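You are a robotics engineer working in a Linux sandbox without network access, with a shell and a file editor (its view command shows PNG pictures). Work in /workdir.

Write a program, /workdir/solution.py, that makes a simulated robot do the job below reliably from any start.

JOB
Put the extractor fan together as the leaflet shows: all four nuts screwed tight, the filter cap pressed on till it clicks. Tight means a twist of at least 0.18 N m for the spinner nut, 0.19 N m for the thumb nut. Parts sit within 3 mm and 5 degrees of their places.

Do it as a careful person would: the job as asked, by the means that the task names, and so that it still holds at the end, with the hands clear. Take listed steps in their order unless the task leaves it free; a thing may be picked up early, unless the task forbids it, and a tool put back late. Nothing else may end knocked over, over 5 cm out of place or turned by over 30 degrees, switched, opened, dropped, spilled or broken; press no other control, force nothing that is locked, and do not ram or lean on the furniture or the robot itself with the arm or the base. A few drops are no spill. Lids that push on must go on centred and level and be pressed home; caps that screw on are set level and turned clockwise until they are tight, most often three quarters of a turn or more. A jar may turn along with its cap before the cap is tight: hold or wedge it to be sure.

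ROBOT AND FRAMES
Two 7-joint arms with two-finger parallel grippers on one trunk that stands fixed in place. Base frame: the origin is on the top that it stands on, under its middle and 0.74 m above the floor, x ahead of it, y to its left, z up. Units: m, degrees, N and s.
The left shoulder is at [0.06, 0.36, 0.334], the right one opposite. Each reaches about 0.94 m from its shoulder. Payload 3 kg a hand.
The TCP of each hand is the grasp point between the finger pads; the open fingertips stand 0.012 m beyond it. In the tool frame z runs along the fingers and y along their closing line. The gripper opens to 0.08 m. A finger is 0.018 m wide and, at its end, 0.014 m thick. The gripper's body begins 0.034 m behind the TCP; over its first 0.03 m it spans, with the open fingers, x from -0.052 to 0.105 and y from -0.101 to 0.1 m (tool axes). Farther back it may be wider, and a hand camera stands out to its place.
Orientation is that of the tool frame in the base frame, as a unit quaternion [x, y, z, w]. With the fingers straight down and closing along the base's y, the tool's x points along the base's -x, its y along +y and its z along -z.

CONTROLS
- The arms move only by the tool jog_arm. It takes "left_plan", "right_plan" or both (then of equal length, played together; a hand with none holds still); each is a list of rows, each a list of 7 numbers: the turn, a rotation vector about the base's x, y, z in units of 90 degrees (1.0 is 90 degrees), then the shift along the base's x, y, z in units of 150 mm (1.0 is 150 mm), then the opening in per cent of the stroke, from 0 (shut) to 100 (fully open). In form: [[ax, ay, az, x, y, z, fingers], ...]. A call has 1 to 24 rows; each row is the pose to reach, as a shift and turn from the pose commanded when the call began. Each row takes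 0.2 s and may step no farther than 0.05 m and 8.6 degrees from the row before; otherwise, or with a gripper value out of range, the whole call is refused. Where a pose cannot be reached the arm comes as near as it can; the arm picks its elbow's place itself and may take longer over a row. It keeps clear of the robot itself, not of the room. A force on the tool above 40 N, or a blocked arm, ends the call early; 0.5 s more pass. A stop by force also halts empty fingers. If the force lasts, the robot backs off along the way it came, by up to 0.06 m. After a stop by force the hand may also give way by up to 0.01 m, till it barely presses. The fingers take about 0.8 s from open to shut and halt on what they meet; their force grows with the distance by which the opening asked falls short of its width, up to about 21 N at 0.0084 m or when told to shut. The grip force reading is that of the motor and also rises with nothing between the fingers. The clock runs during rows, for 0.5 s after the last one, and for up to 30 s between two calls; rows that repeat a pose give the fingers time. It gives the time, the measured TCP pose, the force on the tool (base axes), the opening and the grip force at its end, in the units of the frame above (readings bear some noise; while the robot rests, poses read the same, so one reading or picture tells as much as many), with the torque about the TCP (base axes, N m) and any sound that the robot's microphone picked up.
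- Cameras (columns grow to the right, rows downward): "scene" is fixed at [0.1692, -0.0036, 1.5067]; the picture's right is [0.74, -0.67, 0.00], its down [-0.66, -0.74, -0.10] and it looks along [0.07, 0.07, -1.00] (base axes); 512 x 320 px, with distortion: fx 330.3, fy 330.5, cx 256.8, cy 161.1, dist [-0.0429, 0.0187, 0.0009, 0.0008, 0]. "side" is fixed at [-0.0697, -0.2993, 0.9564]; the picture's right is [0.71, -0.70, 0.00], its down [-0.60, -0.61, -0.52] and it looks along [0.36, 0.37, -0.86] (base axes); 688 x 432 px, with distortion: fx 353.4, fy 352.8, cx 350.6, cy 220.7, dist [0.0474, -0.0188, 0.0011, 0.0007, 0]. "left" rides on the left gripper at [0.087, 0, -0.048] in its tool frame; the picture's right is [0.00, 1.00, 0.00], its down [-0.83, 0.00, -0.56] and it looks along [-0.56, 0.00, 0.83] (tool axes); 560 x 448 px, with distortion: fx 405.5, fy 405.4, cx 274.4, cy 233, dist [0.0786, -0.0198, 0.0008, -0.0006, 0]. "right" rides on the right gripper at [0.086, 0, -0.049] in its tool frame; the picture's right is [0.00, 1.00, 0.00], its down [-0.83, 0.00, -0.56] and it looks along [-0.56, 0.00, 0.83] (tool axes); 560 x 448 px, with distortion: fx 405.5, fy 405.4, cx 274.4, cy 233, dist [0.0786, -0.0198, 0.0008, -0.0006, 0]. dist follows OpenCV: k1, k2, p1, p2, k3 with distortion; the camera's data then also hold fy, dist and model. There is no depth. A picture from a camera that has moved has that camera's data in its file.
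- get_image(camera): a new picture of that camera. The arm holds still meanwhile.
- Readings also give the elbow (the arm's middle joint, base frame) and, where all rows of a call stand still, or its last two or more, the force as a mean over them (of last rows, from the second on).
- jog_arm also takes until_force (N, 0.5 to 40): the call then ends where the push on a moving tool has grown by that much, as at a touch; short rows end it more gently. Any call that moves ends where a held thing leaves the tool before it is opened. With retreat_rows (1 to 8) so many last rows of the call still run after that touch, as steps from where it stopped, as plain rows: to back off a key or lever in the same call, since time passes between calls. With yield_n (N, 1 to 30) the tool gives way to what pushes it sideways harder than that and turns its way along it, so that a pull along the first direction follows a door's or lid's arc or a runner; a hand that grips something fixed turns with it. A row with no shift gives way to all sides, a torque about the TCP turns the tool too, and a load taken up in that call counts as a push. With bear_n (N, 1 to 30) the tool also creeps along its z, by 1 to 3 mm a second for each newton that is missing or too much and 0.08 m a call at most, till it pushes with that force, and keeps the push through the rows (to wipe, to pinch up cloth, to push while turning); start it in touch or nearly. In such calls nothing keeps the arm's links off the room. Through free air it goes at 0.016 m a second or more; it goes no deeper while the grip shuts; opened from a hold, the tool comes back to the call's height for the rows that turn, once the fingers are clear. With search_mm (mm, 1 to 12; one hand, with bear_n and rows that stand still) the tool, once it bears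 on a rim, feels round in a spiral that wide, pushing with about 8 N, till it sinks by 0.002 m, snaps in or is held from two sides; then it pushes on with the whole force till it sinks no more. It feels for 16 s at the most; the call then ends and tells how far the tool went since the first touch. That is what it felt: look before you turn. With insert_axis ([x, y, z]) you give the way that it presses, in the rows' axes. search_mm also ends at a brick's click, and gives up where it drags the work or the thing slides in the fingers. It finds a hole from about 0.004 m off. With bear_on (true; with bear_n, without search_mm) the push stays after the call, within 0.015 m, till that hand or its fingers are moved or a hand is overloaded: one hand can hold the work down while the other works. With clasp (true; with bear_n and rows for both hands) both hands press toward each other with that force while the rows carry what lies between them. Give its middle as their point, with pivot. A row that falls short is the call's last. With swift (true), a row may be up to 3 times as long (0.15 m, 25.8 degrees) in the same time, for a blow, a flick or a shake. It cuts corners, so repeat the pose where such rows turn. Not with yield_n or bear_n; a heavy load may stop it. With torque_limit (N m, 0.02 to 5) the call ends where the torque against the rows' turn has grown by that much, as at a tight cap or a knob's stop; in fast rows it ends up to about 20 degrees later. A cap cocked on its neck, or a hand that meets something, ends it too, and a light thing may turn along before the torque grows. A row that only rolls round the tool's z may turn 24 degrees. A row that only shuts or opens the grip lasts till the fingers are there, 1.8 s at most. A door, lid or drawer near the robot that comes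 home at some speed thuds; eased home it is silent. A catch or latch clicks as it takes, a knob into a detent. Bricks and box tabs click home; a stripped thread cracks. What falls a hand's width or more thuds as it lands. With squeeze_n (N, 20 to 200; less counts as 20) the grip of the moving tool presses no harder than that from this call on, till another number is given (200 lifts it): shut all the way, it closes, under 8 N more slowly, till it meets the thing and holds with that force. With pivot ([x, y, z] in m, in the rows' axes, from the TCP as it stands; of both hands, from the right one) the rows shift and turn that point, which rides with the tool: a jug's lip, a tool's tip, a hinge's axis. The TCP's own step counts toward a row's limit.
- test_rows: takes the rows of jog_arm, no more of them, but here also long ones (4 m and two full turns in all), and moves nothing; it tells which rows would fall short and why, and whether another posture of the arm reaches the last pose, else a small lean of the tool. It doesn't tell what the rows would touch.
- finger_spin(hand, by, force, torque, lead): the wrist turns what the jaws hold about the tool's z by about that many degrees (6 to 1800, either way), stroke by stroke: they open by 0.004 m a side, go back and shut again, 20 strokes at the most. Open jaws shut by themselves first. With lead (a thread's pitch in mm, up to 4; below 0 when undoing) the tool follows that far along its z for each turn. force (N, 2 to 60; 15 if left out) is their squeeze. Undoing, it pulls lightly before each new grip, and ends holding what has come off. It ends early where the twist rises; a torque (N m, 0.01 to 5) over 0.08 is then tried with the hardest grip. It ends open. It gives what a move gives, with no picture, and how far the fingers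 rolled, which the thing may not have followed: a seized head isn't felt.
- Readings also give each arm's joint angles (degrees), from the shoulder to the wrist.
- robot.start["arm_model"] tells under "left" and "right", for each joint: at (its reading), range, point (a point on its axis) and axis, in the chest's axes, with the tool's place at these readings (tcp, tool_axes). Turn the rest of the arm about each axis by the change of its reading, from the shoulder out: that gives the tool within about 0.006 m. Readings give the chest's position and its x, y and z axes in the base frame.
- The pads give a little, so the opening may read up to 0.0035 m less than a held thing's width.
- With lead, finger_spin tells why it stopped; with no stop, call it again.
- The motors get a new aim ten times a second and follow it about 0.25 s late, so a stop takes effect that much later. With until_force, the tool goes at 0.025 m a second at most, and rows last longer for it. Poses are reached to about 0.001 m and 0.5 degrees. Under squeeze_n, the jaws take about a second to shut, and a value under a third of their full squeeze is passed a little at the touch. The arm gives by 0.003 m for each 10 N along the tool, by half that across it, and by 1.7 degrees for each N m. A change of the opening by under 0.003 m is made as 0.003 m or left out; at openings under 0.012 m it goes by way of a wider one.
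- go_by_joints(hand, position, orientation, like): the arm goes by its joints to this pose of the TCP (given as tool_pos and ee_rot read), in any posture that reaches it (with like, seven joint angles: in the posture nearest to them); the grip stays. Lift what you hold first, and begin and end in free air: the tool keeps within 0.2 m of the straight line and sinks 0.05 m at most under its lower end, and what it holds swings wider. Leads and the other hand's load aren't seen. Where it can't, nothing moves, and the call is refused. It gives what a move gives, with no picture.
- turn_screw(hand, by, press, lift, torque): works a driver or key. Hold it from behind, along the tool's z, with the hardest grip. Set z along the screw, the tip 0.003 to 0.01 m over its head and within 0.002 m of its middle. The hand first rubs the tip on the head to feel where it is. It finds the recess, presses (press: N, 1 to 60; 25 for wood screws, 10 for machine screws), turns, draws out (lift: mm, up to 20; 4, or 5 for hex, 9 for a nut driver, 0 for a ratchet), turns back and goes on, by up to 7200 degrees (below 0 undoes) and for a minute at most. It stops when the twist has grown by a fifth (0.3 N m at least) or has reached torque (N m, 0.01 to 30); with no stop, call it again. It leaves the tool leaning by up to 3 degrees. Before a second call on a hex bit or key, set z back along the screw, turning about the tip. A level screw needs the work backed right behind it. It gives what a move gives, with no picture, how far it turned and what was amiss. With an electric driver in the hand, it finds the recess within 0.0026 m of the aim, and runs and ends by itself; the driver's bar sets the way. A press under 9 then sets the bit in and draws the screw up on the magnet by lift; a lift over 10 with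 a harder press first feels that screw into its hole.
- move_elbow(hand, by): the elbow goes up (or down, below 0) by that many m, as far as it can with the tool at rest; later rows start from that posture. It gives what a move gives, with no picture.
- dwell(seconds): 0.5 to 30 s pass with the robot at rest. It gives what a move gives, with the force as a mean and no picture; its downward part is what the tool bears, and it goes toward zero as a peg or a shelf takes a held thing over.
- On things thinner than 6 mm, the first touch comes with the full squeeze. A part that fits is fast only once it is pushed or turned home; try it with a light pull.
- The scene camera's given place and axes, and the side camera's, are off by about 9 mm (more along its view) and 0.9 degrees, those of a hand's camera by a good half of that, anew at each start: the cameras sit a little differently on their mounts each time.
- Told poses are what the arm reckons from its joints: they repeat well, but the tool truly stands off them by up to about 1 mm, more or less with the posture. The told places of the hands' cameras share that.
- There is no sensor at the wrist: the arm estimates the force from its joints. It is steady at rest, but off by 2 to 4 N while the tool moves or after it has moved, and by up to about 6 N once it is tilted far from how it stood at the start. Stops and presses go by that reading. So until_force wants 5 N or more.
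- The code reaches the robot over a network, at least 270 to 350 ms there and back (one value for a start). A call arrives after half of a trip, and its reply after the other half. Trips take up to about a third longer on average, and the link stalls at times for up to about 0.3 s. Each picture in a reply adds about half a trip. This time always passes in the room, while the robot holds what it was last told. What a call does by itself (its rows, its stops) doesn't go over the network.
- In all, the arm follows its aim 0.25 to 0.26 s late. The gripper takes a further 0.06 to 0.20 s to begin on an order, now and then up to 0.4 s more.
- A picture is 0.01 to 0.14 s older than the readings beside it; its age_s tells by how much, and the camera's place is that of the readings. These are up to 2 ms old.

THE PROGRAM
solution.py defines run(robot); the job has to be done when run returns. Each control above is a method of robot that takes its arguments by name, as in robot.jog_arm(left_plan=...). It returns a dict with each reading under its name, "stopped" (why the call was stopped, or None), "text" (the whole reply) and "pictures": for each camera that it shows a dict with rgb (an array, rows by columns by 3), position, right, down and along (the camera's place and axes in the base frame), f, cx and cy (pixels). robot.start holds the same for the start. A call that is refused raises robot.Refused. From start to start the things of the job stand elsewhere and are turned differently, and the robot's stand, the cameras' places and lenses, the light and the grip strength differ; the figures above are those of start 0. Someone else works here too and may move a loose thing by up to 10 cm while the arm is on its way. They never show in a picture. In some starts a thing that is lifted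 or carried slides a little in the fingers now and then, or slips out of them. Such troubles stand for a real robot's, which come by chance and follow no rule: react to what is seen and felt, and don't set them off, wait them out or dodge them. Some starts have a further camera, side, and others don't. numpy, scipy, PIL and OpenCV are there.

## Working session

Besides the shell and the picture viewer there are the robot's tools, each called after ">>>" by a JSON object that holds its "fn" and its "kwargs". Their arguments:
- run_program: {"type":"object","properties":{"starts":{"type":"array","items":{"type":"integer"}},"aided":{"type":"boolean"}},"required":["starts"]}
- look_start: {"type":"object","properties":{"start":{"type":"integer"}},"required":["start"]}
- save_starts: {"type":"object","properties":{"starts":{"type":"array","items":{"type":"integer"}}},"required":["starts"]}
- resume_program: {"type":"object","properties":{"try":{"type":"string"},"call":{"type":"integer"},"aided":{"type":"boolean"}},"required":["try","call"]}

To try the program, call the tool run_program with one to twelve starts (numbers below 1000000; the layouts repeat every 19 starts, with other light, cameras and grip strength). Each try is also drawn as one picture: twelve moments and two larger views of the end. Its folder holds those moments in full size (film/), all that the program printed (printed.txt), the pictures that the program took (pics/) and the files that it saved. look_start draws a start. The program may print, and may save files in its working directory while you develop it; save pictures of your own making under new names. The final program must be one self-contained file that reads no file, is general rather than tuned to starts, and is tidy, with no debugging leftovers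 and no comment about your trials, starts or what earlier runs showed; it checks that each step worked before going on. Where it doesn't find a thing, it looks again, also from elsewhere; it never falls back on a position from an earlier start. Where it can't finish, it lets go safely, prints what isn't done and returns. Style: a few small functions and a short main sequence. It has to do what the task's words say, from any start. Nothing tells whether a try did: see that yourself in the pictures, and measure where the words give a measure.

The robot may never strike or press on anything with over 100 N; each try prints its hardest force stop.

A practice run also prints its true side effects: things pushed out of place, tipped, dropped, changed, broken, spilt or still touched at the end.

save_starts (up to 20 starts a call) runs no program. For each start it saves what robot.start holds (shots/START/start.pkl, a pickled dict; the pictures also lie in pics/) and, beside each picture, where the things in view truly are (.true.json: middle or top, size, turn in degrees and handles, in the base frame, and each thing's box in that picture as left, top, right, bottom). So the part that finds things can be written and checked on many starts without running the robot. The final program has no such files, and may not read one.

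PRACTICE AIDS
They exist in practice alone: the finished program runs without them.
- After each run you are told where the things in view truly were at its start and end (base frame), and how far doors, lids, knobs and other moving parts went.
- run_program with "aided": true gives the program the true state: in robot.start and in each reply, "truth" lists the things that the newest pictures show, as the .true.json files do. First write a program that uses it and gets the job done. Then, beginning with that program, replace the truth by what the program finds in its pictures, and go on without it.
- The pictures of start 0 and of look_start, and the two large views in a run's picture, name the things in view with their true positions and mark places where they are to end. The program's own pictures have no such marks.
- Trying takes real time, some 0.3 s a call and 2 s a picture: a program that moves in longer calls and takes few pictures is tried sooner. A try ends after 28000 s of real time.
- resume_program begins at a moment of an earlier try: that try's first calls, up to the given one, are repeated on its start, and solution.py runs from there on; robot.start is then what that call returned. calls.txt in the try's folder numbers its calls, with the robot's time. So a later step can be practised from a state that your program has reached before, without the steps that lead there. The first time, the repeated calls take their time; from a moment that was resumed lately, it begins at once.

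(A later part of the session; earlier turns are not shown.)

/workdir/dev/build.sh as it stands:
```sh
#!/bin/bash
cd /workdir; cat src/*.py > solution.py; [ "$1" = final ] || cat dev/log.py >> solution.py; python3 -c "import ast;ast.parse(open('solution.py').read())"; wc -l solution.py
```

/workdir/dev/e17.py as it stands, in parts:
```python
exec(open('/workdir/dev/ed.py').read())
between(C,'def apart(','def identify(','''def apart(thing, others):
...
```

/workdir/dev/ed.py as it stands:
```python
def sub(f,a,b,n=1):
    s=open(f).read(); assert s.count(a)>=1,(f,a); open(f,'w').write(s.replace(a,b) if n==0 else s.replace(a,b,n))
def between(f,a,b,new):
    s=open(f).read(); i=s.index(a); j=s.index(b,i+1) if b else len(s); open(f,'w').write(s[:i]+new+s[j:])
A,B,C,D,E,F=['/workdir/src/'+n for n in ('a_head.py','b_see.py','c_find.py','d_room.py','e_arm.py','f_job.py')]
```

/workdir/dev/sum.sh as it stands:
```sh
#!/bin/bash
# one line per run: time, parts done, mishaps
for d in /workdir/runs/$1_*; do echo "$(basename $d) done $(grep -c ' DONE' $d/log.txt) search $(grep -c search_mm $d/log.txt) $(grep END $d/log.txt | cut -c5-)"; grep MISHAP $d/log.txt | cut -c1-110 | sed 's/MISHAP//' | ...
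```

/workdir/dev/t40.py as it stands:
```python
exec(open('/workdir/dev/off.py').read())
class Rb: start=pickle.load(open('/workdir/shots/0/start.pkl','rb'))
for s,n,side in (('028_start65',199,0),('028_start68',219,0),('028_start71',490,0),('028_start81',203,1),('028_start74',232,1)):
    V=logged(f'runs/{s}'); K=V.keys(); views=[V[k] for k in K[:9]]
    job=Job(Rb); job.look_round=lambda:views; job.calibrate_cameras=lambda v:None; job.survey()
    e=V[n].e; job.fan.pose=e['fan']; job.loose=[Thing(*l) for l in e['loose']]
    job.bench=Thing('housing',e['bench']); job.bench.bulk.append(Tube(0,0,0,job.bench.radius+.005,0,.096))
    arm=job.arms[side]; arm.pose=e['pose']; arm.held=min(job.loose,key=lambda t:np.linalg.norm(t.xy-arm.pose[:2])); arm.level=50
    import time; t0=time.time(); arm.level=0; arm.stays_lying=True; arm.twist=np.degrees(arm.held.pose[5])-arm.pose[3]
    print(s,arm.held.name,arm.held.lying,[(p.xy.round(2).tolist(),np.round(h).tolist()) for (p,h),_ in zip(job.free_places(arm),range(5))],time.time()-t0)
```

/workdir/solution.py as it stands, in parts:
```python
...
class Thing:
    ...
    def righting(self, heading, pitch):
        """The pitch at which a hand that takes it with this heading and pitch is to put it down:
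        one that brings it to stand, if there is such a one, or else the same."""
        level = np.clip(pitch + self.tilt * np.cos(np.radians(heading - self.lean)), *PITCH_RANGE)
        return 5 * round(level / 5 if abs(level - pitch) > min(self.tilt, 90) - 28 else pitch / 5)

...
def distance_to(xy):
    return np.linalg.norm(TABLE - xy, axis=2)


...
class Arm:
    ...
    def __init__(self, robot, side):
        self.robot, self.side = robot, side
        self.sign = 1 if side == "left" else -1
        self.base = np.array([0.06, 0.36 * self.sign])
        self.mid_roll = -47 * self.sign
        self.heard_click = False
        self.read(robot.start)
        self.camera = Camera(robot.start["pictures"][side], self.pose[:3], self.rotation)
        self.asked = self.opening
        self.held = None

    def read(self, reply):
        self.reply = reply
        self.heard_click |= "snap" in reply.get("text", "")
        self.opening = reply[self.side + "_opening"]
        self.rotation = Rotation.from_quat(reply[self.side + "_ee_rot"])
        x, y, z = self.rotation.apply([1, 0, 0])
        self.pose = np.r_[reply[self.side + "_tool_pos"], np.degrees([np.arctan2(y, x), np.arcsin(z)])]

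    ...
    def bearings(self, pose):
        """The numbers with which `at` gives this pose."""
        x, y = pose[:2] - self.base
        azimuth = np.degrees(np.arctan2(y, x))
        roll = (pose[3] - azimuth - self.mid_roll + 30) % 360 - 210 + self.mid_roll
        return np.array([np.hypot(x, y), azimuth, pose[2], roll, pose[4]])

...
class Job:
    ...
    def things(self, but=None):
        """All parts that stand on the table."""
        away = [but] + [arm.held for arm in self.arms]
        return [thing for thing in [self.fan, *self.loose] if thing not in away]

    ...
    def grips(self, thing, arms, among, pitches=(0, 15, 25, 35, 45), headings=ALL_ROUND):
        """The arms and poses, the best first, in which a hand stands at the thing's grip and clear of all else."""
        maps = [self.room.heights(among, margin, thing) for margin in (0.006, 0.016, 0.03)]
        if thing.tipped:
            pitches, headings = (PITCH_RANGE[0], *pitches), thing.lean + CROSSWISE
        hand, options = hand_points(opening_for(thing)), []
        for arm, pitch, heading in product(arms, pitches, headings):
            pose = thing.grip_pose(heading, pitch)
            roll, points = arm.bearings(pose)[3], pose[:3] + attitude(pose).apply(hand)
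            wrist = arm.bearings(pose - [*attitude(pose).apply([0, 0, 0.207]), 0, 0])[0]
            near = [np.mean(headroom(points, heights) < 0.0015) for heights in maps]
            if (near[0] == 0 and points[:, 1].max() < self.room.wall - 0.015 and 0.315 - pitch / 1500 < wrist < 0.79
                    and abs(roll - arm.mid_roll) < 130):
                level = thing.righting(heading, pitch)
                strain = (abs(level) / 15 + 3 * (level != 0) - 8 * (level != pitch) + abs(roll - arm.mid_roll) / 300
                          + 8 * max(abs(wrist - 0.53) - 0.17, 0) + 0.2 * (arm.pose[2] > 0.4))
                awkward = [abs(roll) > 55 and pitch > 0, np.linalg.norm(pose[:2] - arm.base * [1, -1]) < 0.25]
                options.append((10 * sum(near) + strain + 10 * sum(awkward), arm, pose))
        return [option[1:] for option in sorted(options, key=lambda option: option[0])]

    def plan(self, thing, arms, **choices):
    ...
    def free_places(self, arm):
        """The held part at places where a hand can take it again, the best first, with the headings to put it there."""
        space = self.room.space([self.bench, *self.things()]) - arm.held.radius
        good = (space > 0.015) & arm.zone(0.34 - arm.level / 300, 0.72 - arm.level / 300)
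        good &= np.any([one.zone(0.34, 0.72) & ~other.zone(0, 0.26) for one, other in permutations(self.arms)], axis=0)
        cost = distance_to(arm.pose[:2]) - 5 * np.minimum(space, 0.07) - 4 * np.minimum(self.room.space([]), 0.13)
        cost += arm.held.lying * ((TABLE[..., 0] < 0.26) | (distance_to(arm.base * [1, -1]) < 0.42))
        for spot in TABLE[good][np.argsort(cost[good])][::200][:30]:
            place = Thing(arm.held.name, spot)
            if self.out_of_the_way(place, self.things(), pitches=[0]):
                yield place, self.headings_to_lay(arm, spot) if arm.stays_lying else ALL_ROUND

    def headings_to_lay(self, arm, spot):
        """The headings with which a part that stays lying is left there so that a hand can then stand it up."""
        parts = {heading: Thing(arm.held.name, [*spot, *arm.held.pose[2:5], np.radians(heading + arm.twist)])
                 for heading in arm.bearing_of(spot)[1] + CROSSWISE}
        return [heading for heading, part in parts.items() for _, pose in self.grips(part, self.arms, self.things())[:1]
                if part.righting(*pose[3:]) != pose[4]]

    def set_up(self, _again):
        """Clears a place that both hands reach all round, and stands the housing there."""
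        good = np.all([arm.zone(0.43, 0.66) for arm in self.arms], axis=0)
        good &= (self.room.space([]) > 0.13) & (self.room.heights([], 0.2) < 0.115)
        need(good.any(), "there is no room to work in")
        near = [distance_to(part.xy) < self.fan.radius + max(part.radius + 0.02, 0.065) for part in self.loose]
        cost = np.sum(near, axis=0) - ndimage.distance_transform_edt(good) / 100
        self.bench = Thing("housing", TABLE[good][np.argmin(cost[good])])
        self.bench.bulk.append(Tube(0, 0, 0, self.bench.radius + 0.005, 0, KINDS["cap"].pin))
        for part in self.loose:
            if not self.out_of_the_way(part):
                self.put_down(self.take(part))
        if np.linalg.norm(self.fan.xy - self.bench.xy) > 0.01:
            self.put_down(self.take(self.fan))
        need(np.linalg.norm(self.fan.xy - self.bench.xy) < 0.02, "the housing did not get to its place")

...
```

```bash
cd /workdir && python3 - <<'EOF'
exec(open('/workdir/dev/ed.py').read())
between(F,"                level = thing.righting(heading, pitch)\n","        return [option[1:] for option",
"""                level = thing.righting(heading, pitch)
                strain = (abs(level) / 15 + 3 * (level != 0) + 3 * (max(level, pitch) < 0) - 8 * (level != pitch)
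                          + abs(roll - arm.mid_roll) / 300 + 8 * max(abs(wrist - 0.53) - 0.17, 0)
                          + 0.2 * (arm.pose[2] > 0.4))
                crowded = np.linalg.norm(pose[:2] - arm.other_base) < (0.3 if thing.lying else 0.25)
                options.append((10 * (sum(near) + crowded + (abs(roll) > 55 and pitch > 0)) + strain, arm, pose))
""")
sub(F,"distance_to(arm.base * [1, -1]) < 0.42","distance_to(arm.other_base) < 0.42")
sub(E,"        self.base = np.array([0.06, 0.36 * self.sign])\n","        self.base, self.other_base = np.array([[0.06, 0.36 * self.sign], [0.06, -0.36 * self.sign]])\n")
between(F,"        return [heading for heading, part in parts.items()","    def set_up",
"""        return [heading for heading, part in parts.items()
                for taker, pose in self.grips(part, self.arms, self.things())[:1]
                if part.righting(*pose[3:]) != pose[4] and abs(taker.bearings(pose)[3]) < 30]

""")
EOF
timeout 500 python3 dev/t40.py | cut -c1-260; bash dev/build.sh; grep -c hook solution.py
```

```text
028_start65 sleeve True [([0.39, 0.45], [285.0]), ([0.4, 0.43], []), ([0.37, 0.51], []), ([0.4, 0.49], [291.0]), ([0.4, 0.42], [])] 1.0561046600341797
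028_start68 sleeve True [([0.31, 0.74], [57.0]), ([0.33, 0.73], [53.0]), ([0.33, 0.72], [53.0]), ([0.29, 0.72], [58.0]), ([0.33, 0.77], [57.0])] 0.9833660125732422
028_start71 thumb nut True [([0.29, 0.1], [-49.0, 131.0]), ([0.31, 0.12], [-44.0, 46.0, 136.0, 226.0]), ([0.28, 0.08], [-52.0, 128.0]), ([0.58, -0.11], [-43.0, 47.0]), ([0.57, -0.11], [-43.0, 47.0, 137.0])] 0.8318734169006348
028_start81 sleeve True [([0.46, 0.19], [324.0]), ([0.44, -0.23], []), ([0.43, -0.22], []), ([0.45, -0.28], []), ([0.41, -0.22], [])] 1.1831214427947998
028_start74 sleeve True [([0.45, 0.11], []), ([0.46, 0.2], []), ([0.45, 0.2], [55.0]), ([0.44, 0.17], []), ([0.47, -0.07], [])] 1.077481985092163
1188 solution.py
0
```

>>> {"fn": "run_program", "kwargs": {"starts": [82,83,84,85,86,87,88,89,90,91,92,93], "aided": true}}

```text
start 82: the program ran to its end; ended at 1381 s after 406 calls; force stops 0; side effects: none; picture: runs/030_start82/film.png
truly, at the start (base frame, m): fan housing middle [0.299, 0.337, 0.042], turned 177.0 degrees; impeller middle [0.162, 0.114, 0.013], turned 94.0 degrees; rubber sleeve middle [0.44, 0.232, 0.01], turned -136.0 degrees; rubber sleeve middle [0.415, 0.149, 0.01], turned -68.0 degrees; rubber sleeve middle [0.468, 0.323, 0.01], turned 113.0 degrees; fan grille middle [0.32, 0.566, 0.015], turned 92.0 degrees; grease filter middle [0.351, -0.241, 0.009], turned -115.0 degrees; spinner nut middle [0.456, -0.051, 0.01], turned -63.0 degrees; thumb nut middle [0.373, 0.067, 0.008], turned -94.0 degrees; thumb nut middle [0.211, -0.026, 0.008], turned 167.0 degrees; thumb nut middle [0.292, 0.123, 0.008], turned 102.0 degrees; filter cap middle [0.587, 0.556, 0.009], turned -110.0 degrees; leaflet middle [0.611, 0.159, 0.133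], turned -93.0 degrees
truly, at the end (base frame, m): fan housing middle [0.356, -0.047, 0.042], turned 107.0 degrees; impeller middle [0.357, -0.046, 0.049], turned 53.0 degrees; rubber sleeve middle [0.271, -0.073, 0.056], turned -67.0 degrees; rubber sleeve middle [0.42, -0.106, 0.056], turned -91.0 degrees; rubber sleeve middle [0.376, 0.039, 0.056], turned 42.0 degrees; fan grille middle [0.358, -0.037, 0.081], turned -13.0 degrees; grease filter middle [0.357, -0.047, 0.079], turned -85.0 degrees; spinner nut middle [0.356, -0.047, 0.072], turned 176.0 degrees; thumb nut middle [0.272, -0.073, 0.079], turned -153.0 degrees; thumb nut middle [0.421, -0.107, 0.079], turned 76.0 degrees; thumb nut middle [0.375, 0.039, 0.079], turned 87.0 degrees; filter cap middle [0.357, -0.047, 0.098], turned 180.0 degrees
The fan is put together.

start 83: the program ran to its end; ended at 1397 s after 415 calls; force stops 0; side effects: none; picture: runs/030_start83/film.png
truly, at the start (base frame, m): fan housing middle [0.203, 0.17, 0.042], turned -88.0 degrees; impeller middle [0.179, -0.091, 0.013], turned -41.0 degrees; rubber sleeve middle [0.43, 0.224, 0.01], turned 98.0 degrees; rubber sleeve middle [0.467, 0.283, 0.01], turned -150.0 degrees; rubber sleeve middle [0.428, 0.4, 0.01], turned -90.0 degrees; fan grille middle [0.242, 0.465, 0.015], turned -159.0 degrees; grease filter middle [0.272, -0.319, 0.009], turned -174.0 degrees; spinner nut middle [0.421, 0.169, 0.01], turned -141.0 degrees; thumb nut middle [0.362, -0.181, 0.008], turned 112.0 degrees; thumb nut middle [0.458, -0.173, 0.008], turned 128.0 degrees; thumb nut middle [0.484, -0.31, 0.008], turned -160.0 degrees; filter cap middle [0.526, 0.444, 0.009], turned -94.0 degrees; leaflet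 middle [0.605, 0.031, 0.133], turned -94.0 degrees; leaflet middle [0.624, -0.545, 0.133], turned -90.0 degrees
truly, at the end (base frame, m): fan housing middle [0.331, 0.006, 0.042], turned -122.0 degrees; impeller middle [0.333, 0.006, 0.049], turned -26.0 degrees; rubber sleeve middle [0.406, -0.041, 0.056], turned 69.0 degrees; rubber sleeve middle [0.253, -0.035, 0.056], turned 159.0 degrees; fan grille middle [0.323, 0.003, 0.081], turned 118.0 degrees; grease filter middle [0.331, 0.006, 0.079], turned -134.0 degrees; spinner nut middle [0.331, 0.006, 0.072], turned -152.0 degrees; thumb nut middle [0.406, -0.041, 0.079], turned 126.0 degrees; thumb nut middle [0.253, -0.034, 0.079], turned 174.0 degrees; thumb nut middle [0.335, 0.094, 0.079], turned -58.0 degrees; filter cap middle [0.331, 0.007, 0.097], turned -154.0 degrees
The fan is put together.

start 84: the program ran to its end; ended at 1450 s after 446 calls; force stops 0; side effects: none; picture: runs/030_start84/film.png
truly, at the start (base frame, m): fan housing middle [0.361, 0.308, 0.042], turned -94.0 degrees; impeller middle [0.147, 0.095, 0.013], turned -174.0 degrees; rubber sleeve middle [0.461, 0.621, 0.01], turned -90.0 degrees; rubber sleeve middle [0.505, 0.644, 0.01], turned 45.0 degrees; rubber sleeve middle [0.421, 0.451, 0.01], turned -17.0 degrees; fan grille middle [0.11, 0.639, 0.015], turned 151.0 degrees; grease filter middle [0.188, -0.116, 0.009], turned 99.0 degrees; spinner nut middle [0.181, 0.28, 0.01], turned 48.0 degrees; thumb nut middle [0.342, 0.02, 0.008], turned 91.0 degrees; thumb nut middle [0.345, 0.144, 0.008], turned -113.0 degrees; thumb nut middle [0.467, 0.045, 0.008], turned -109.0 degrees; filter cap middle [0.384, 0.637, 0.009], turned -97.0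 degrees; leaflet middle [0.614, 0.246, 0.133], turned -90.0 degrees
truly, at the end (base frame, m): fan housing middle [0.361, -0.02, 0.042], turned -116.0 degrees; impeller middle [0.361, -0.019, 0.049], turned 96.0 degrees; rubber sleeve middle [0.289, -0.07, 0.056], turned 169.0 degrees; rubber sleeve middle [0.355, 0.067, 0.056], turned -44.0 degrees; rubber sleeve middle [0.44, -0.059, 0.056], turned -79.0 degrees; fan grille middle [0.361, -0.011, 0.081], turned 4.0 degrees; grease filter middle [0.363, -0.02, 0.079], turned 109.0 degrees; spinner nut middle [0.361, -0.02, 0.072], turned -11.0 degrees; thumb nut middle [0.289, -0.07, 0.079], turned 129.0 degrees; thumb nut middle [0.441, -0.058, 0.079], turned -144.0 degrees; filter cap middle [0.362, -0.02, 0.098], turned 173.0 degrees; amber soap bottle middle [0.36, -0.45, 0.052], turned -94.0 degrees; leaflet middle [0.624, -0.345, 0.133], turned -90.0 degrees
The fan is put together.

start 85: the program ran to its end; ended at 1470 s after 431 calls; force stops 0; side effects: none; picture: runs/030_start85/film.png
truly, at the start (base frame, m): fan housing middle [0.288, 0.33, 0.042], turned 3.0 degrees; impeller middle [0.175, 0.108, 0.013], turned 10.0 degrees; rubber sleeve middle [0.396, 0.121, 0.01], turned 127.0 degrees; rubber sleeve middle [0.438, 0.285, 0.01], turned 77.0 degrees; rubber sleeve middle [0.437, 0.186, 0.01], turned -138.0 degrees; fan grille middle [0.303, 0.648, 0.015], turned -169.0 degrees; grease filter middle [0.327, -0.189, 0.009], turned 159.0 degrees; spinner nut middle [0.463, 0.112, 0.01], turned -59.0 degrees; thumb nut middle [0.434, -0.007, 0.008], turned 74.0 degrees; thumb nut middle [0.307, 0.123, 0.008], turned 13.0 degrees; thumb nut middle [0.305, 0.04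, 0.008], turned 28.0 degrees; filter cap middle [0.472, 0.58, 0.009], turned -97.0 degrees; leaflet middle [0.614, 0.243, 0.133], turned -93.0 degrees
truly, at the end (base frame, m): fan housing middle [0.41, -0.1, 0.042], turned -69.0 degrees; impeller middle [0.411, -0.101, 0.049], turned -20.0 degrees; rubber sleeve middle [0.396, -0.187, 0.056], turned 88.0 degrees; rubber sleeve middle [0.492, -0.069, 0.056], turned 14.0 degrees; rubber sleeve middle [0.342, -0.046, 0.056], turned -74.0 degrees; fan grille middle [0.402, -0.095, 0.081], turned 51.0 degrees; grease filter middle [0.409, -0.101, 0.079], turned 169.0 degrees; spinner nut middle [0.41, -0.1, 0.072], turned -7.0 degrees; thumb nut middle [0.396, -0.187, 0.079], turned 69.0 degrees; thumb nut middle [0.492, -0.069, 0.079], turned 25.0 degrees; thumb nut middle [0.341, -0.045, 0.079], turned 7.0 degrees; filter cap middle [0.409, -0.101, 0.098], turned -177.0 degrees; leaflet middle [0.624, -0.445, 0.133], turned -90.0 degrees
The fan is put together.

start 86: the program ran to its end; ended at 1621 s after 502 calls; force stops 0; side effects: none; picture: runs/030_start86/film.png
truly, at the start (base frame, m): fan housing middle [0.261, 0.313, 0.042], turned -74.0 degrees; impeller middle [0.218, 0.041, 0.013], turned 79.0 degrees; rubber sleeve middle [0.389, 0.12, 0.01], turned 162.0 degrees; rubber sleeve middle [0.244, 0.15, 0.01], turned -68.0 degrees; rubber sleeve middle [0.408, 0.321, 0.01], turned -177.0 degrees; fan grille middle [0.5, 0.636, 0.015], turned -122.0 degrees; grease filter middle [0.098, -0.159, 0.009], turned -75.0 degrees; spinner nut middle [0.487, -0.004, 0.01], turned -21.0 degrees; thumb nut middle [0.451, 0.197, 0.008], turned 28.0 degrees; thumb nut middle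 [0.368, 0.021, 0.008], turned 158.0 degrees; thumb nut middle [0.275, -0.253, 0.008], turned 175.0 degrees; filter cap middle [0.466, 0.336, 0.009], turned -82.0 degrees; leaflet middle [0.619, 0.182, 0.133], turned -89.0 degrees
truly, at the end (base frame, m): fan housing middle [0.412, -0.125, 0.042], turned -166.0 degrees; impeller middle [0.411, -0.123, 0.049], turned 108.0 degrees; rubber sleeve middle [0.433, -0.21, 0.056], turned 123.0 degrees; rubber sleeve middle [0.328, -0.1, 0.056], turned -90.0 degrees; rubber sleeve middle [0.476, -0.064, 0.056], turned 82.0 degrees; fan grille middle [0.414, -0.133, 0.081], turned -166.0 degrees; grease filter middle [0.412, -0.124, 0.079], turned -66.0 degrees; spinner nut middle [0.412, -0.125, 0.072], turned -61.0 degrees; thumb nut middle [0.476, -0.064, 0.079], turned -44.0 degrees; thumb nut middle [0.433, -0.21, 0.079], turned 135.0 degrees; thumb nut middle [0.328, -0.1, 0.079], turned 18.0 degrees; filter cap middle [0.412, -0.125, 0.098], turned -161.0 degrees; leaflet middle [0.624, -0.445, 0.133], turned -90.0 degrees
Mishap: the filter is not where it was
The fan is put together.

start 87: the program ran to its end; ended at 1784 s after 531 calls; force stops 0; side effects: none; picture: runs/030_start87/film.png
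truly, at the start (base frame, m): fan housing middle [0.321, 0.291, 0.042], turned 98.0 degrees; impeller middle [0.245, 0.084, 0.013], turned 176.0 degrees; rubber sleeve middle [0.361, 0.706, 0.01], turned 79.0 degrees; rubber sleeve middle [0.426, 0.584, 0.01], turned -19.0 degrees; rubber sleeve middle [0.394, 0.751, 0.01], turned -92.0 degrees; fan grille middle [0.265, 0.555, 0.015], turned 105.0 degrees; grease filter middle [0.344, -0.133, 0.009], turned -93.0 degrees; spinner nut middle [0.101, 0.079, 0.01], turned 27.0 degrees; thumb nut middle [0.498, -0.004, 0.008], turned -93.0 degrees; thumb nut middle [0.463, 0.097, 0.008], turned 134.0 degrees; thumb nut middle [0.586, -0.002, 0.008], turned 31.0 degrees; filter cap middle [0.542, 0.69, 0.009], turned -127.0 degrees; leaflet middle [0.618, 0.351, 0.133], turned -88.0 degrees; leaflet middle [0.624, -0.345, 0.133], turned -90.0 degrees
truly, at the end (base frame, m): fan housing middle [0.38, -0.041, 0.042], turned 62.0 degrees; impeller middle [0.378, -0.041, 0.049], turned -175.0 degrees; rubber sleeve middle [0.302, 0.0, 0.056], turned -30.0 degrees; rubber sleeve middle [0.383, -0.129, 0.056], turned -102.0 degrees; rubber sleeve middle [0.454, 0.006, 0.056], turned 175.0 degrees; fan grille middle [0.387, -0.036, 0.081], turned -58.0 degrees; grease filter middle [0.379, -0.042, 0.079], turned -94.0 degrees; spinner nut middle [0.38, -0.041, 0.072], turned -91.0 degrees; thumb nut middle [0.302, 0.0, 0.079], turned -165.0 degrees; thumb nut middle [0.383, -0.129, 0.079], turned 123.0 degrees; thumb nut middle [0.454, 0.006, 0.079], turned -36.0 degrees; filter cap middle [0.379, -0.041, 0.098], turned 163.0 degrees; amber soap bottle middle [0.36, -0.45, 0.052], turned -94.0 degrees; leaflet middle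 [0.624, -0.345, 0.133], turned -90.0 degrees
Mishap: the filter is not where it was
Mishap: the thumb nut slipped out of the fingers
Mishap: the sleeve slipped out of the fingers
Mishap: the grille slipped out of the fingers
The fan is put together.

start 88: the program ran to its end; ended at 1460 s after 433 calls; force stops 0; side effects: none; picture: runs/030_start88/film.png
truly, at the start (base frame, m): fan housing middle [0.293, 0.339, 0.042], turned -93.0 degrees; impeller middle [0.123, 0.117, 0.013], turned -176.0 degrees; rubber sleeve middle [0.473, 0.319, 0.01], turned -54.0 degrees; rubber sleeve middle [0.299, 0.186, 0.01], turned -3.0 degrees; rubber sleeve middle [0.447, 0.513, 0.01], turned 104.0 degrees; fan grille middle [0.226, 0.615, 0.015], turned 53.0 degrees; grease filter middle [0.181, -0.096, 0.009], turned 20.0 degrees; spinner nut middle [0.46, -0.106, 0.01], turned -14.0 degrees; thumb nut middle [0.421, 0.175, 0.008], turned 164.0 degrees; thumb nut middle [0.286, 0.076, 0.008], turned 169.0 degrees; thumb nut middle [0.472, 0.021, 0.008], turned 172.0 degrees; filter cap middle [0.456, 0.635, 0.009], turned -116.0 degrees; leaflet middle [0.618, 0.169, 0.133], turned -90.0 degrees
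truly, at the end (base frame, m): fan housing middle [0.415, -0.131, 0.042], turned -161.0 degrees; impeller middle [0.414, -0.13, 0.049], turned 146.0 degrees; rubber sleeve middle [0.329, -0.115, 0.056], turned -157.0 degrees; rubber sleeve middle [0.444, -0.214, 0.056], turned -62.0 degrees; rubber sleeve middle [0.473, -0.064, 0.056], turned 11.0 degrees; fan grille middle [0.421, -0.124, 0.081], turned -41.0 degrees; grease filter middle [0.416, -0.13, 0.079], turned 30.0 degrees; spinner nut middle [0.415, -0.131, 0.072], turned -90.0 degrees; thumb nut middle [0.473, -0.065, 0.079], turned 128.0 degrees; thumb nut middle [0.329, -0.114, 0.079], turned 139.0 degrees; thumb nut middle [0.444, -0.214, 0.079], turned 58.0 degrees; filter cap middle [0.416, -0.131, 0.098], turned 154.0 degrees; leaflet middle [0.624, -0.445, 0.133], turned -90.0 degrees
The fan is put together.

start 89: the program ran to its end; ended at 1557 s after 480 calls; force stops 0; side effects: none; picture: runs/030_start89/film.png
truly, at the start (base frame, m): fan housing middle [0.262, 0.315, 0.042], turned -20.0 degrees; impeller middle [0.173, 0.05, 0.013], turned 131.0 degrees; rubber sleeve middle [0.409, 0.537, 0.01], turned -71.0 degrees; rubber sleeve middle [0.497, 0.195, 0.01], turned -25.0 degrees; rubber sleeve middle [0.37, 0.647, 0.01], turned 178.0 degrees; fan grille middle [0.148, 0.595, 0.015], turned 46.0 degrees; grease filter middle [0.149, -0.226, 0.009], turned -91.0 degrees; spinner nut middle [0.467, -0.132, 0.01], turned 127.0 degrees; thumb nut middle [0.433, 0.209, 0.008], turned -84.0 degrees; thumb nut middle [0.458, -0.039, 0.008], turned 20.0 degrees; thumb nut middle [0.449, 0.131, 0.008], turned 78.0 degrees; filter cap middle [0.459, 0.317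, 0.009], turned -67.0 degrees; leaflet middle [0.626, 0.187, 0.133], turned -91.0 degrees
truly, at the end (base frame, m): fan housing middle [0.348, 0.002, 0.042], turned -87.0 degrees; impeller middle [0.347, 0.003, 0.049], turned 140.0 degrees; rubber sleeve middle [0.3, 0.075, 0.056], turned -154.0 degrees; rubber sleeve middle [0.309, -0.077, 0.056], turned -142.0 degrees; rubber sleeve middle [0.436, 0.007, 0.056], turned 70.0 degrees; fan grille middle [0.358, 0.002, 0.081], turned -87.0 degrees; grease filter middle [0.349, 0.002, 0.079], turned -21.0 degrees; spinner nut middle [0.348, 0.002, 0.072], turned 111.0 degrees; thumb nut middle [0.436, 0.007, 0.079], turned -97.0 degrees; thumb nut middle [0.3, 0.076, 0.079], turned 51.0 degrees; thumb nut middle [0.309, -0.077, 0.079], turned 76.0 degrees; filter cap middle [0.349, 0.001, 0.098], turned -147.0 degrees; leaflet middle [0.624, -0.445, 0.133], turned -90.0 degrees
Mishap: the sleeve slipped out of the fingers
The fan is put together.

start 90: the program ran to its end; ended at 1532 s after 472 calls; force stops 1, the hardest at 40 N; side effects: none; picture: runs/030_start90/film.png
truly, at the start (base frame, m): fan housing middle [0.258, 0.191, 0.042], turned 95.0 degrees; impeller middle [0.205, -0.031, 0.013], turned -14.0 degrees; rubber sleeve middle [0.472, 0.258, 0.01], turned 68.0 degrees; rubber sleeve middle [0.477, 0.333, 0.01], turned 156.0 degrees; rubber sleeve middle [0.479, 0.654, 0.01], turned -81.0 degrees; fan grille middle [0.263, 0.483, 0.015], turned 107.0 degrees; grease filter middle [0.344, -0.23, 0.009], turned 178.0 degrees; spinner nut middle [0.405, 0.111, 0.01], turned -106.0 degrees; thumb nut middle [0.379, 0.034, 0.008], turned -103.0 degrees; thumb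 nut middle [0.228, -0.235, 0.008], turned -8.0 degrees; thumb nut middle [0.367, -0.099, 0.008], turned -71.0 degrees; filter cap middle [0.456, 0.57, 0.009], turned -58.0 degrees; leaflet middle [0.624, 0.247, 0.133], turned -89.0 degrees; leaflet middle [0.624, -0.445, 0.133], turned -90.0 degrees; pot brush middle [0.335, -0.355, 0.041], turned -180.0 degrees
truly, at the end (base frame, m): fan housing middle [0.387, -0.047, 0.042], turned 65.0 degrees; impeller middle [0.387, -0.049, 0.049], turned -65.0 degrees; rubber sleeve middle [0.395, -0.135, 0.056], turned -24.0 degrees; rubber sleeve middle [0.308, -0.01, 0.056], turned 74.0 degrees; rubber sleeve middle [0.46, 0.003, 0.056], turned -147.0 degrees; fan grille middle [0.395, -0.042, 0.081], turned -55.0 degrees; grease filter middle [0.388, -0.048, 0.079], turned 149.0 degrees; spinner nut middle [0.387, -0.047, 0.072], turned -119.0 degrees; thumb nut middle [0.459, 0.003, 0.079], turned -67.0 degrees; thumb nut middle [0.307, -0.01, 0.079], turned -49.0 degrees; thumb nut middle [0.394, -0.135, 0.079], turned -168.0 degrees; filter cap middle [0.387, -0.048, 0.097], turned -138.0 degrees; leaflet middle [0.624, -0.445, 0.133], turned -90.0 degrees
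The fan is put together.

start 91: the program ran to its end; ended at 1656 s after 522 calls; force stops 0; side effects: none; picture: runs/030_start91/film.png
truly, at the start (base frame, m): fan housing middle [0.261, 0.353, 0.042], turned 90.0 degrees; impeller middle [0.253, 0.154, 0.013], turned 79.0 degrees; rubber sleeve middle [0.392, 0.248, 0.01], turned -161.0 degrees; rubber sleeve middle [0.298, 0.535, 0.01], turned 146.0 degrees; rubber sleeve middle [0.395, 0.635, 0.01], turned 27.0 degrees; fan grille middle [0.163, 0.627, 0.015], turned 11.0 degrees; grease filter middle [0.24, -0.065, 0.009], turned -178.0 degrees; spinner nut middle [0.444, 0.145, 0.01], turned -145.0 degrees; thumb nut middle [0.379, 0.028, 0.008], turned 122.0 degrees; thumb nut middle [0.456, 0.037, 0.008], turned 111.0 degrees; thumb nut middle [0.371, 0.088, 0.008], turned 115.0 degrees; filter cap middle [0.514, 0.707, 0.009], turned -127.0 degrees; leaflet middle [0.624, -0.345, 0.133], turned -90.0 degrees; leaflet middle [0.595, 0.279, 0.133], turned -90.0 degrees; amber soap bottle middle [0.36, -0.45, 0.052], turned -94.0 degrees; pump collar middle [0.355, -0.365, 0.015], turned 180.0 degrees
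truly, at the end (base frame, m): fan housing middle [0.389, -0.068, 0.042], turned 31.0 degrees; impeller middle [0.391, -0.068, 0.049], turned 17.0 degrees; rubber sleeve middle [0.347, -0.146, 0.056], turned 126.0 degrees; rubber sleeve middle [0.344, 0.007, 0.056], turned 32.0 degrees; rubber sleeve middle [0.477, -0.066, 0.056], turned -31.0 degrees; fan grille middle [0.399, -0.068, 0.081], turned -89.0 degrees; grease filter middle [0.391, -0.069, 0.079], turned 153.0 degrees; spinner nut middle [0.389, -0.068, 0.072], turned -94.0 degrees; thumb nut middle [0.344, 0.007, 0.079], turned 25.0 degrees; thumb nut middle [0.477, -0.066, 0.079], turned 12.0 degrees; thumb nut middle [0.347, -0.146, 0.079], turned 74.0 degrees; filter cap middle [0.39, -0.068, 0.097], turned 143.0 degrees; amber soap bottle middle [0.36, -0.45, 0.052], turned -94.0 degrees; leaflet middle [0.624, -0.345, 0.133], turned -90.0 degrees
Mishap: the thumb nut slipped out of the fingers
The fan is put together.

start 92: the program ran to its end; ended at 1761 s after 512 calls; force stops 0; side effects: none; picture: runs/030_start92/film.png
truly, at the start (base frame, m): fan housing middle [0.265, 0.311, 0.042], turned -75.0 degrees; impeller middle [0.175, 0.061, 0.013], turned 93.0 degrees; rubber sleeve middle [0.434, 0.361, 0.01], turned -66.0 degrees; rubber sleeve middle [0.426, 0.415, 0.01], turned 172.0 degrees; rubber sleeve middle [0.37, 0.626, 0.01], turned -5.0 degrees; fan grille middle [0.209, 0.579, 0.015], turned 174.0 degrees; grease filter middle [0.238, -0.181, 0.009], turned 159.0 degrees; spinner nut middle [0.445, 0.199, 0.01], turned -177.0 degrees; thumb nut middle [0.364, 0.086, 0.008], turned -141.0 degrees; thumb nut middle [0.433, -0.225, 0.008], turned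 -177.0 degrees; thumb nut middle [0.378, -0.068, 0.008], turned -32.0 degrees; filter cap middle [0.451, 0.482, 0.009], turned -76.0 degrees; leaflet middle [0.61, 0.239, 0.133], turned -89.0 degrees
truly, at the end (base frame, m): fan housing middle [0.344, 0.006, 0.042], turned -178.0 degrees; impeller middle [0.342, 0.007, 0.049], turned 150.0 degrees; rubber sleeve middle [0.347, -0.082, 0.056], turned -140.0 degrees; rubber sleeve middle [0.267, 0.048, 0.056], turned 87.0 degrees; rubber sleeve middle [0.419, 0.053, 0.056], turned -74.0 degrees; fan grille middle [0.336, 0.011, 0.081], turned 62.0 degrees; grease filter middle [0.345, 0.007, 0.079], turned 153.0 degrees; spinner nut middle [0.344, 0.006, 0.072], turned 94.0 degrees; thumb nut middle [0.347, -0.082, 0.079], turned -156.0 degrees; thumb nut middle [0.419, 0.053, 0.079], turned -140.0 degrees; thumb nut middle [0.266, 0.047, 0.079], turned -39.0 degrees; filter cap middle [0.344, 0.007, 0.098], turned -146.0 degrees; leaflet middle [0.624, -0.445, 0.133], turned -90.0 degrees
Mishap: the thumb nut slipped out of the fingers
Mishap: the thumb nut slipped out of the fingers
The fan is put together.

start 93: the program ran to its end; ended at 1698 s after 513 calls; force stops 0; side effects: none; picture: runs/030_start93/film.png
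truly, at the start (base frame, m): fan housing middle [0.266, 0.453, 0.042], turned -68.0 degrees; impeller middle [0.338, 0.187, 0.013], turned 24.0 degrees; rubber sleeve middle [0.586, 0.616, 0.01], turned -84.0 degrees; rubber sleeve middle [0.43, 0.365, 0.01], turned 127.0 degrees; rubber sleeve middle [0.425, 0.431, 0.01], turned -66.0 degrees; fan grille middle [0.349, 0.727, 0.015], turned -168.0 degrees; grease filter middle [0.203, -0.043, 0.009], turned -140.0 degrees; spinner nut middle [0.468, 0.068, 0.01], turned -138.0 degrees; thumb nut middle [0.206, 0.226, 0.008], turned -171.0 degrees; thumb nut middle [0.378, -0.138, 0.008], turned -126.0 degrees; thumb nut middle [0.481, 0.0, 0.008], turned 178.0 degrees; filter cap middle [0.521, 0.596, 0.009], turned 15.0 degrees; leaflet middle [0.62, 0.296, 0.133], turned -93.0 degrees
truly, at the end (base frame, m): fan housing middle [0.308, 0.007, 0.042], turned -174.0 degrees; impeller middle [0.309, 0.007, 0.049], turned -22.0 degrees; rubber sleeve middle [0.379, 0.059, 0.056], turned -126.0 degrees; rubber sleeve middle [0.317, -0.08, 0.056], turned 63.0 degrees; rubber sleeve middle [0.228, 0.043, 0.056], turned -119.0 degrees; fan grille middle [0.299, 0.011, 0.081], turned 66.0 degrees; grease filter middle [0.308, 0.008, 0.079], turned 119.0 degrees; spinner nut middle [0.308, 0.007, 0.072], turned 176.0 degrees; thumb nut middle [0.379, 0.059, 0.079], turned 140.0 degrees; thumb nut middle [0.227, 0.043, 0.079], turned 157.0 degrees; thumb nut middle [0.317, -0.08, 0.079], turned -144.0 degrees; filter cap middle [0.308, 0.007, 0.098], turned -65.0 degrees; amber soap bottle middle [0.36, -0.45, 0.052], turned -94.0 degrees; leaflet middle [0.624, -0.345, 0.133], turned -90.0 degrees
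Mishap: the filter is not where it was
Mishap: the spinner nut is not seen in its place
The fan is put together.
```

```bash
cd /workdir; bash dev/sum.sh 030; grep -h "fing" runs/030_start82/log.txt | sed 's/q \[[^]]*\]//' | cut -c1-330 | head -12; grep -n -i "40 N\|force on the tool" runs/030_start90/log.txt | grep -v "as much as was asked" | cut -c1-300
```

```text
030_start82 done 11 search 4  1381.2 END real 2049 cpu 119
030_start83 done 11 search 1  1396.4 END real 1973 cpu 122
030_start84 done 11 search 2  1449.6 END real 2024 cpu 112
030_start85 done 11 search 4  1469.9 END real 2231 cpu 145
030_start86 done 11 search 3  1620.9 END real 2221 cpu 146
 412 1431.5  the filter is not where it was
030_start87 done 11 search 3  1783.9 END real 2474 cpu 229
  58  164.4  the filter is not where it was
 106  287.5  the thumb nut slipped out of the fingers
 234  708.2  the sleeve slipped out of the fingers
 310  880.2  the grille slipped out of the fingers
030_start88 done 11 search 3  1460.0 END real 2145 cpu 119
030_start89 done 11 search 6  1556.9 END real 2168 cpu 154
 201  553.7  the sleeve slipped out of the fingers
030_start90 done 11 search 4  1532.3 END real 2155 cpu 146
030_start91 done 11 search 7  1656.2 END real 2461 cpu 191
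 382 1216.3  the thumb nut slipped out of the fingers
030_start92 done 11 search 3  1761.0 END real 2624 cpu 183
 257  670.6  the thumb nut slipped out of the fingers
030_start93 done 11 search 5  1697.7 END real 2433 cpu 193
  58  159.1  the filter is not where it was
 183  561.2  the spinner nut is not seen in its place
 144  379.2    r fing {'by': 1700, 'lead': 1.0, 'torque': 0.22} [ 0.37   -0.053   0.0773] w 0.0425 F [0.3, -0.6, 0.5]  ['fingers rolled: 951.0', 'strokes: 7']
 153  462.8    r fing {'by': 1700, 'lead': 1.0, 'torque': 0.22} [ 0.3696 -0.0537  0.0766] w 0.0418 F [0.6, -0.1, 0.0]  ['fingers rolled: 1130.0', 'strokes: 7']
 162  496.7    r fing {'by': 1700, 'lead': 1.0, 'torque': 0.22} [ 0.3696 -0.0536  0.0812] w 0.0427 F [0.4, -2.0, 0.5]  ['fingers rolled: 161.0', 'strokes: 3', 'stopped: the twist at the wrist rose to the torque asked for']
 269  775.5    l fing {'by': 1700, 'lead': 1.0, 'torque': 0.22} [ 0.4313 -0.114   0.0878] w 0.04 F [-0.2, 0.2, 0.3]  ['fingers rolled: 1120.0', 'strokes: 7']
 278  865.2    l fing {'by': 1700, 'lead': 1.0, 'torque': 0.22} [ 0.4297 -0.1145  0.088 ] w 0.0389 F [1.1, 0.9, 0.0]  ['fingers rolled: 1072.0', 'strokes: 8', 'stopped: the twist at the wrist rose to the torque asked for']
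 305  976.4    l fing {'by': 1700, 'lead': 1.0, 'torque': 0.22} [ 0.2777 -0.0832  0.0877] w 0.0389 F [0.7, 0.7, -1.5]  ['fingers rolled: 1120.0', 'strokes: 7']
 314 1067.1    l fing {'by': 1700, 'lead': 1.0, 'torque': 0.22} [ 0.2743 -0.0802  0.0873] w 0.0389 F [-0.3, -0.3, -0.3]  ['fingers rolled: 1072.0', 'strokes: 8', 'stopped: the twist at the wrist rose to the torque asked for']
 343 1185.4    l fing {'by': 1700, 'lead': 1.0, 'torque': 0.22} [0.378  0.0337 0.0881] w 0.04 F [0.5, 0.1, -0.7]  ['fingers rolled: 1120.0', 'strokes: 7']
 352 1275.9    l fing {'by': 1700, 'lead': 1.0, 'torque': 0.22} [0.3763 0.038  0.0882] w 0.0389 F [1.0, 0.1, -0.8]  ['fingers rolled: 1072.0', 'strokes: 8', 'stopped: the twist at the wrist rose to the torque asked for']
93: 111  255.1 LOC housing [ 0.404  -0.0551 -1.4746] sup 0.40 n 170  err [-0.  -1.1] dz 0.5 tilt 0 yaw 0.5
209: 213  582.2    l jog_  [0.4805 0.6525 0.0196] w 0.0155 F [-1.4, -0.2, 6.2] q [ -7  33 -23 130  36  22 -80] ['stopped in row 1 (left hand): the force on the tool passed its limit at 40 N (the readings are from after the stop)']
```

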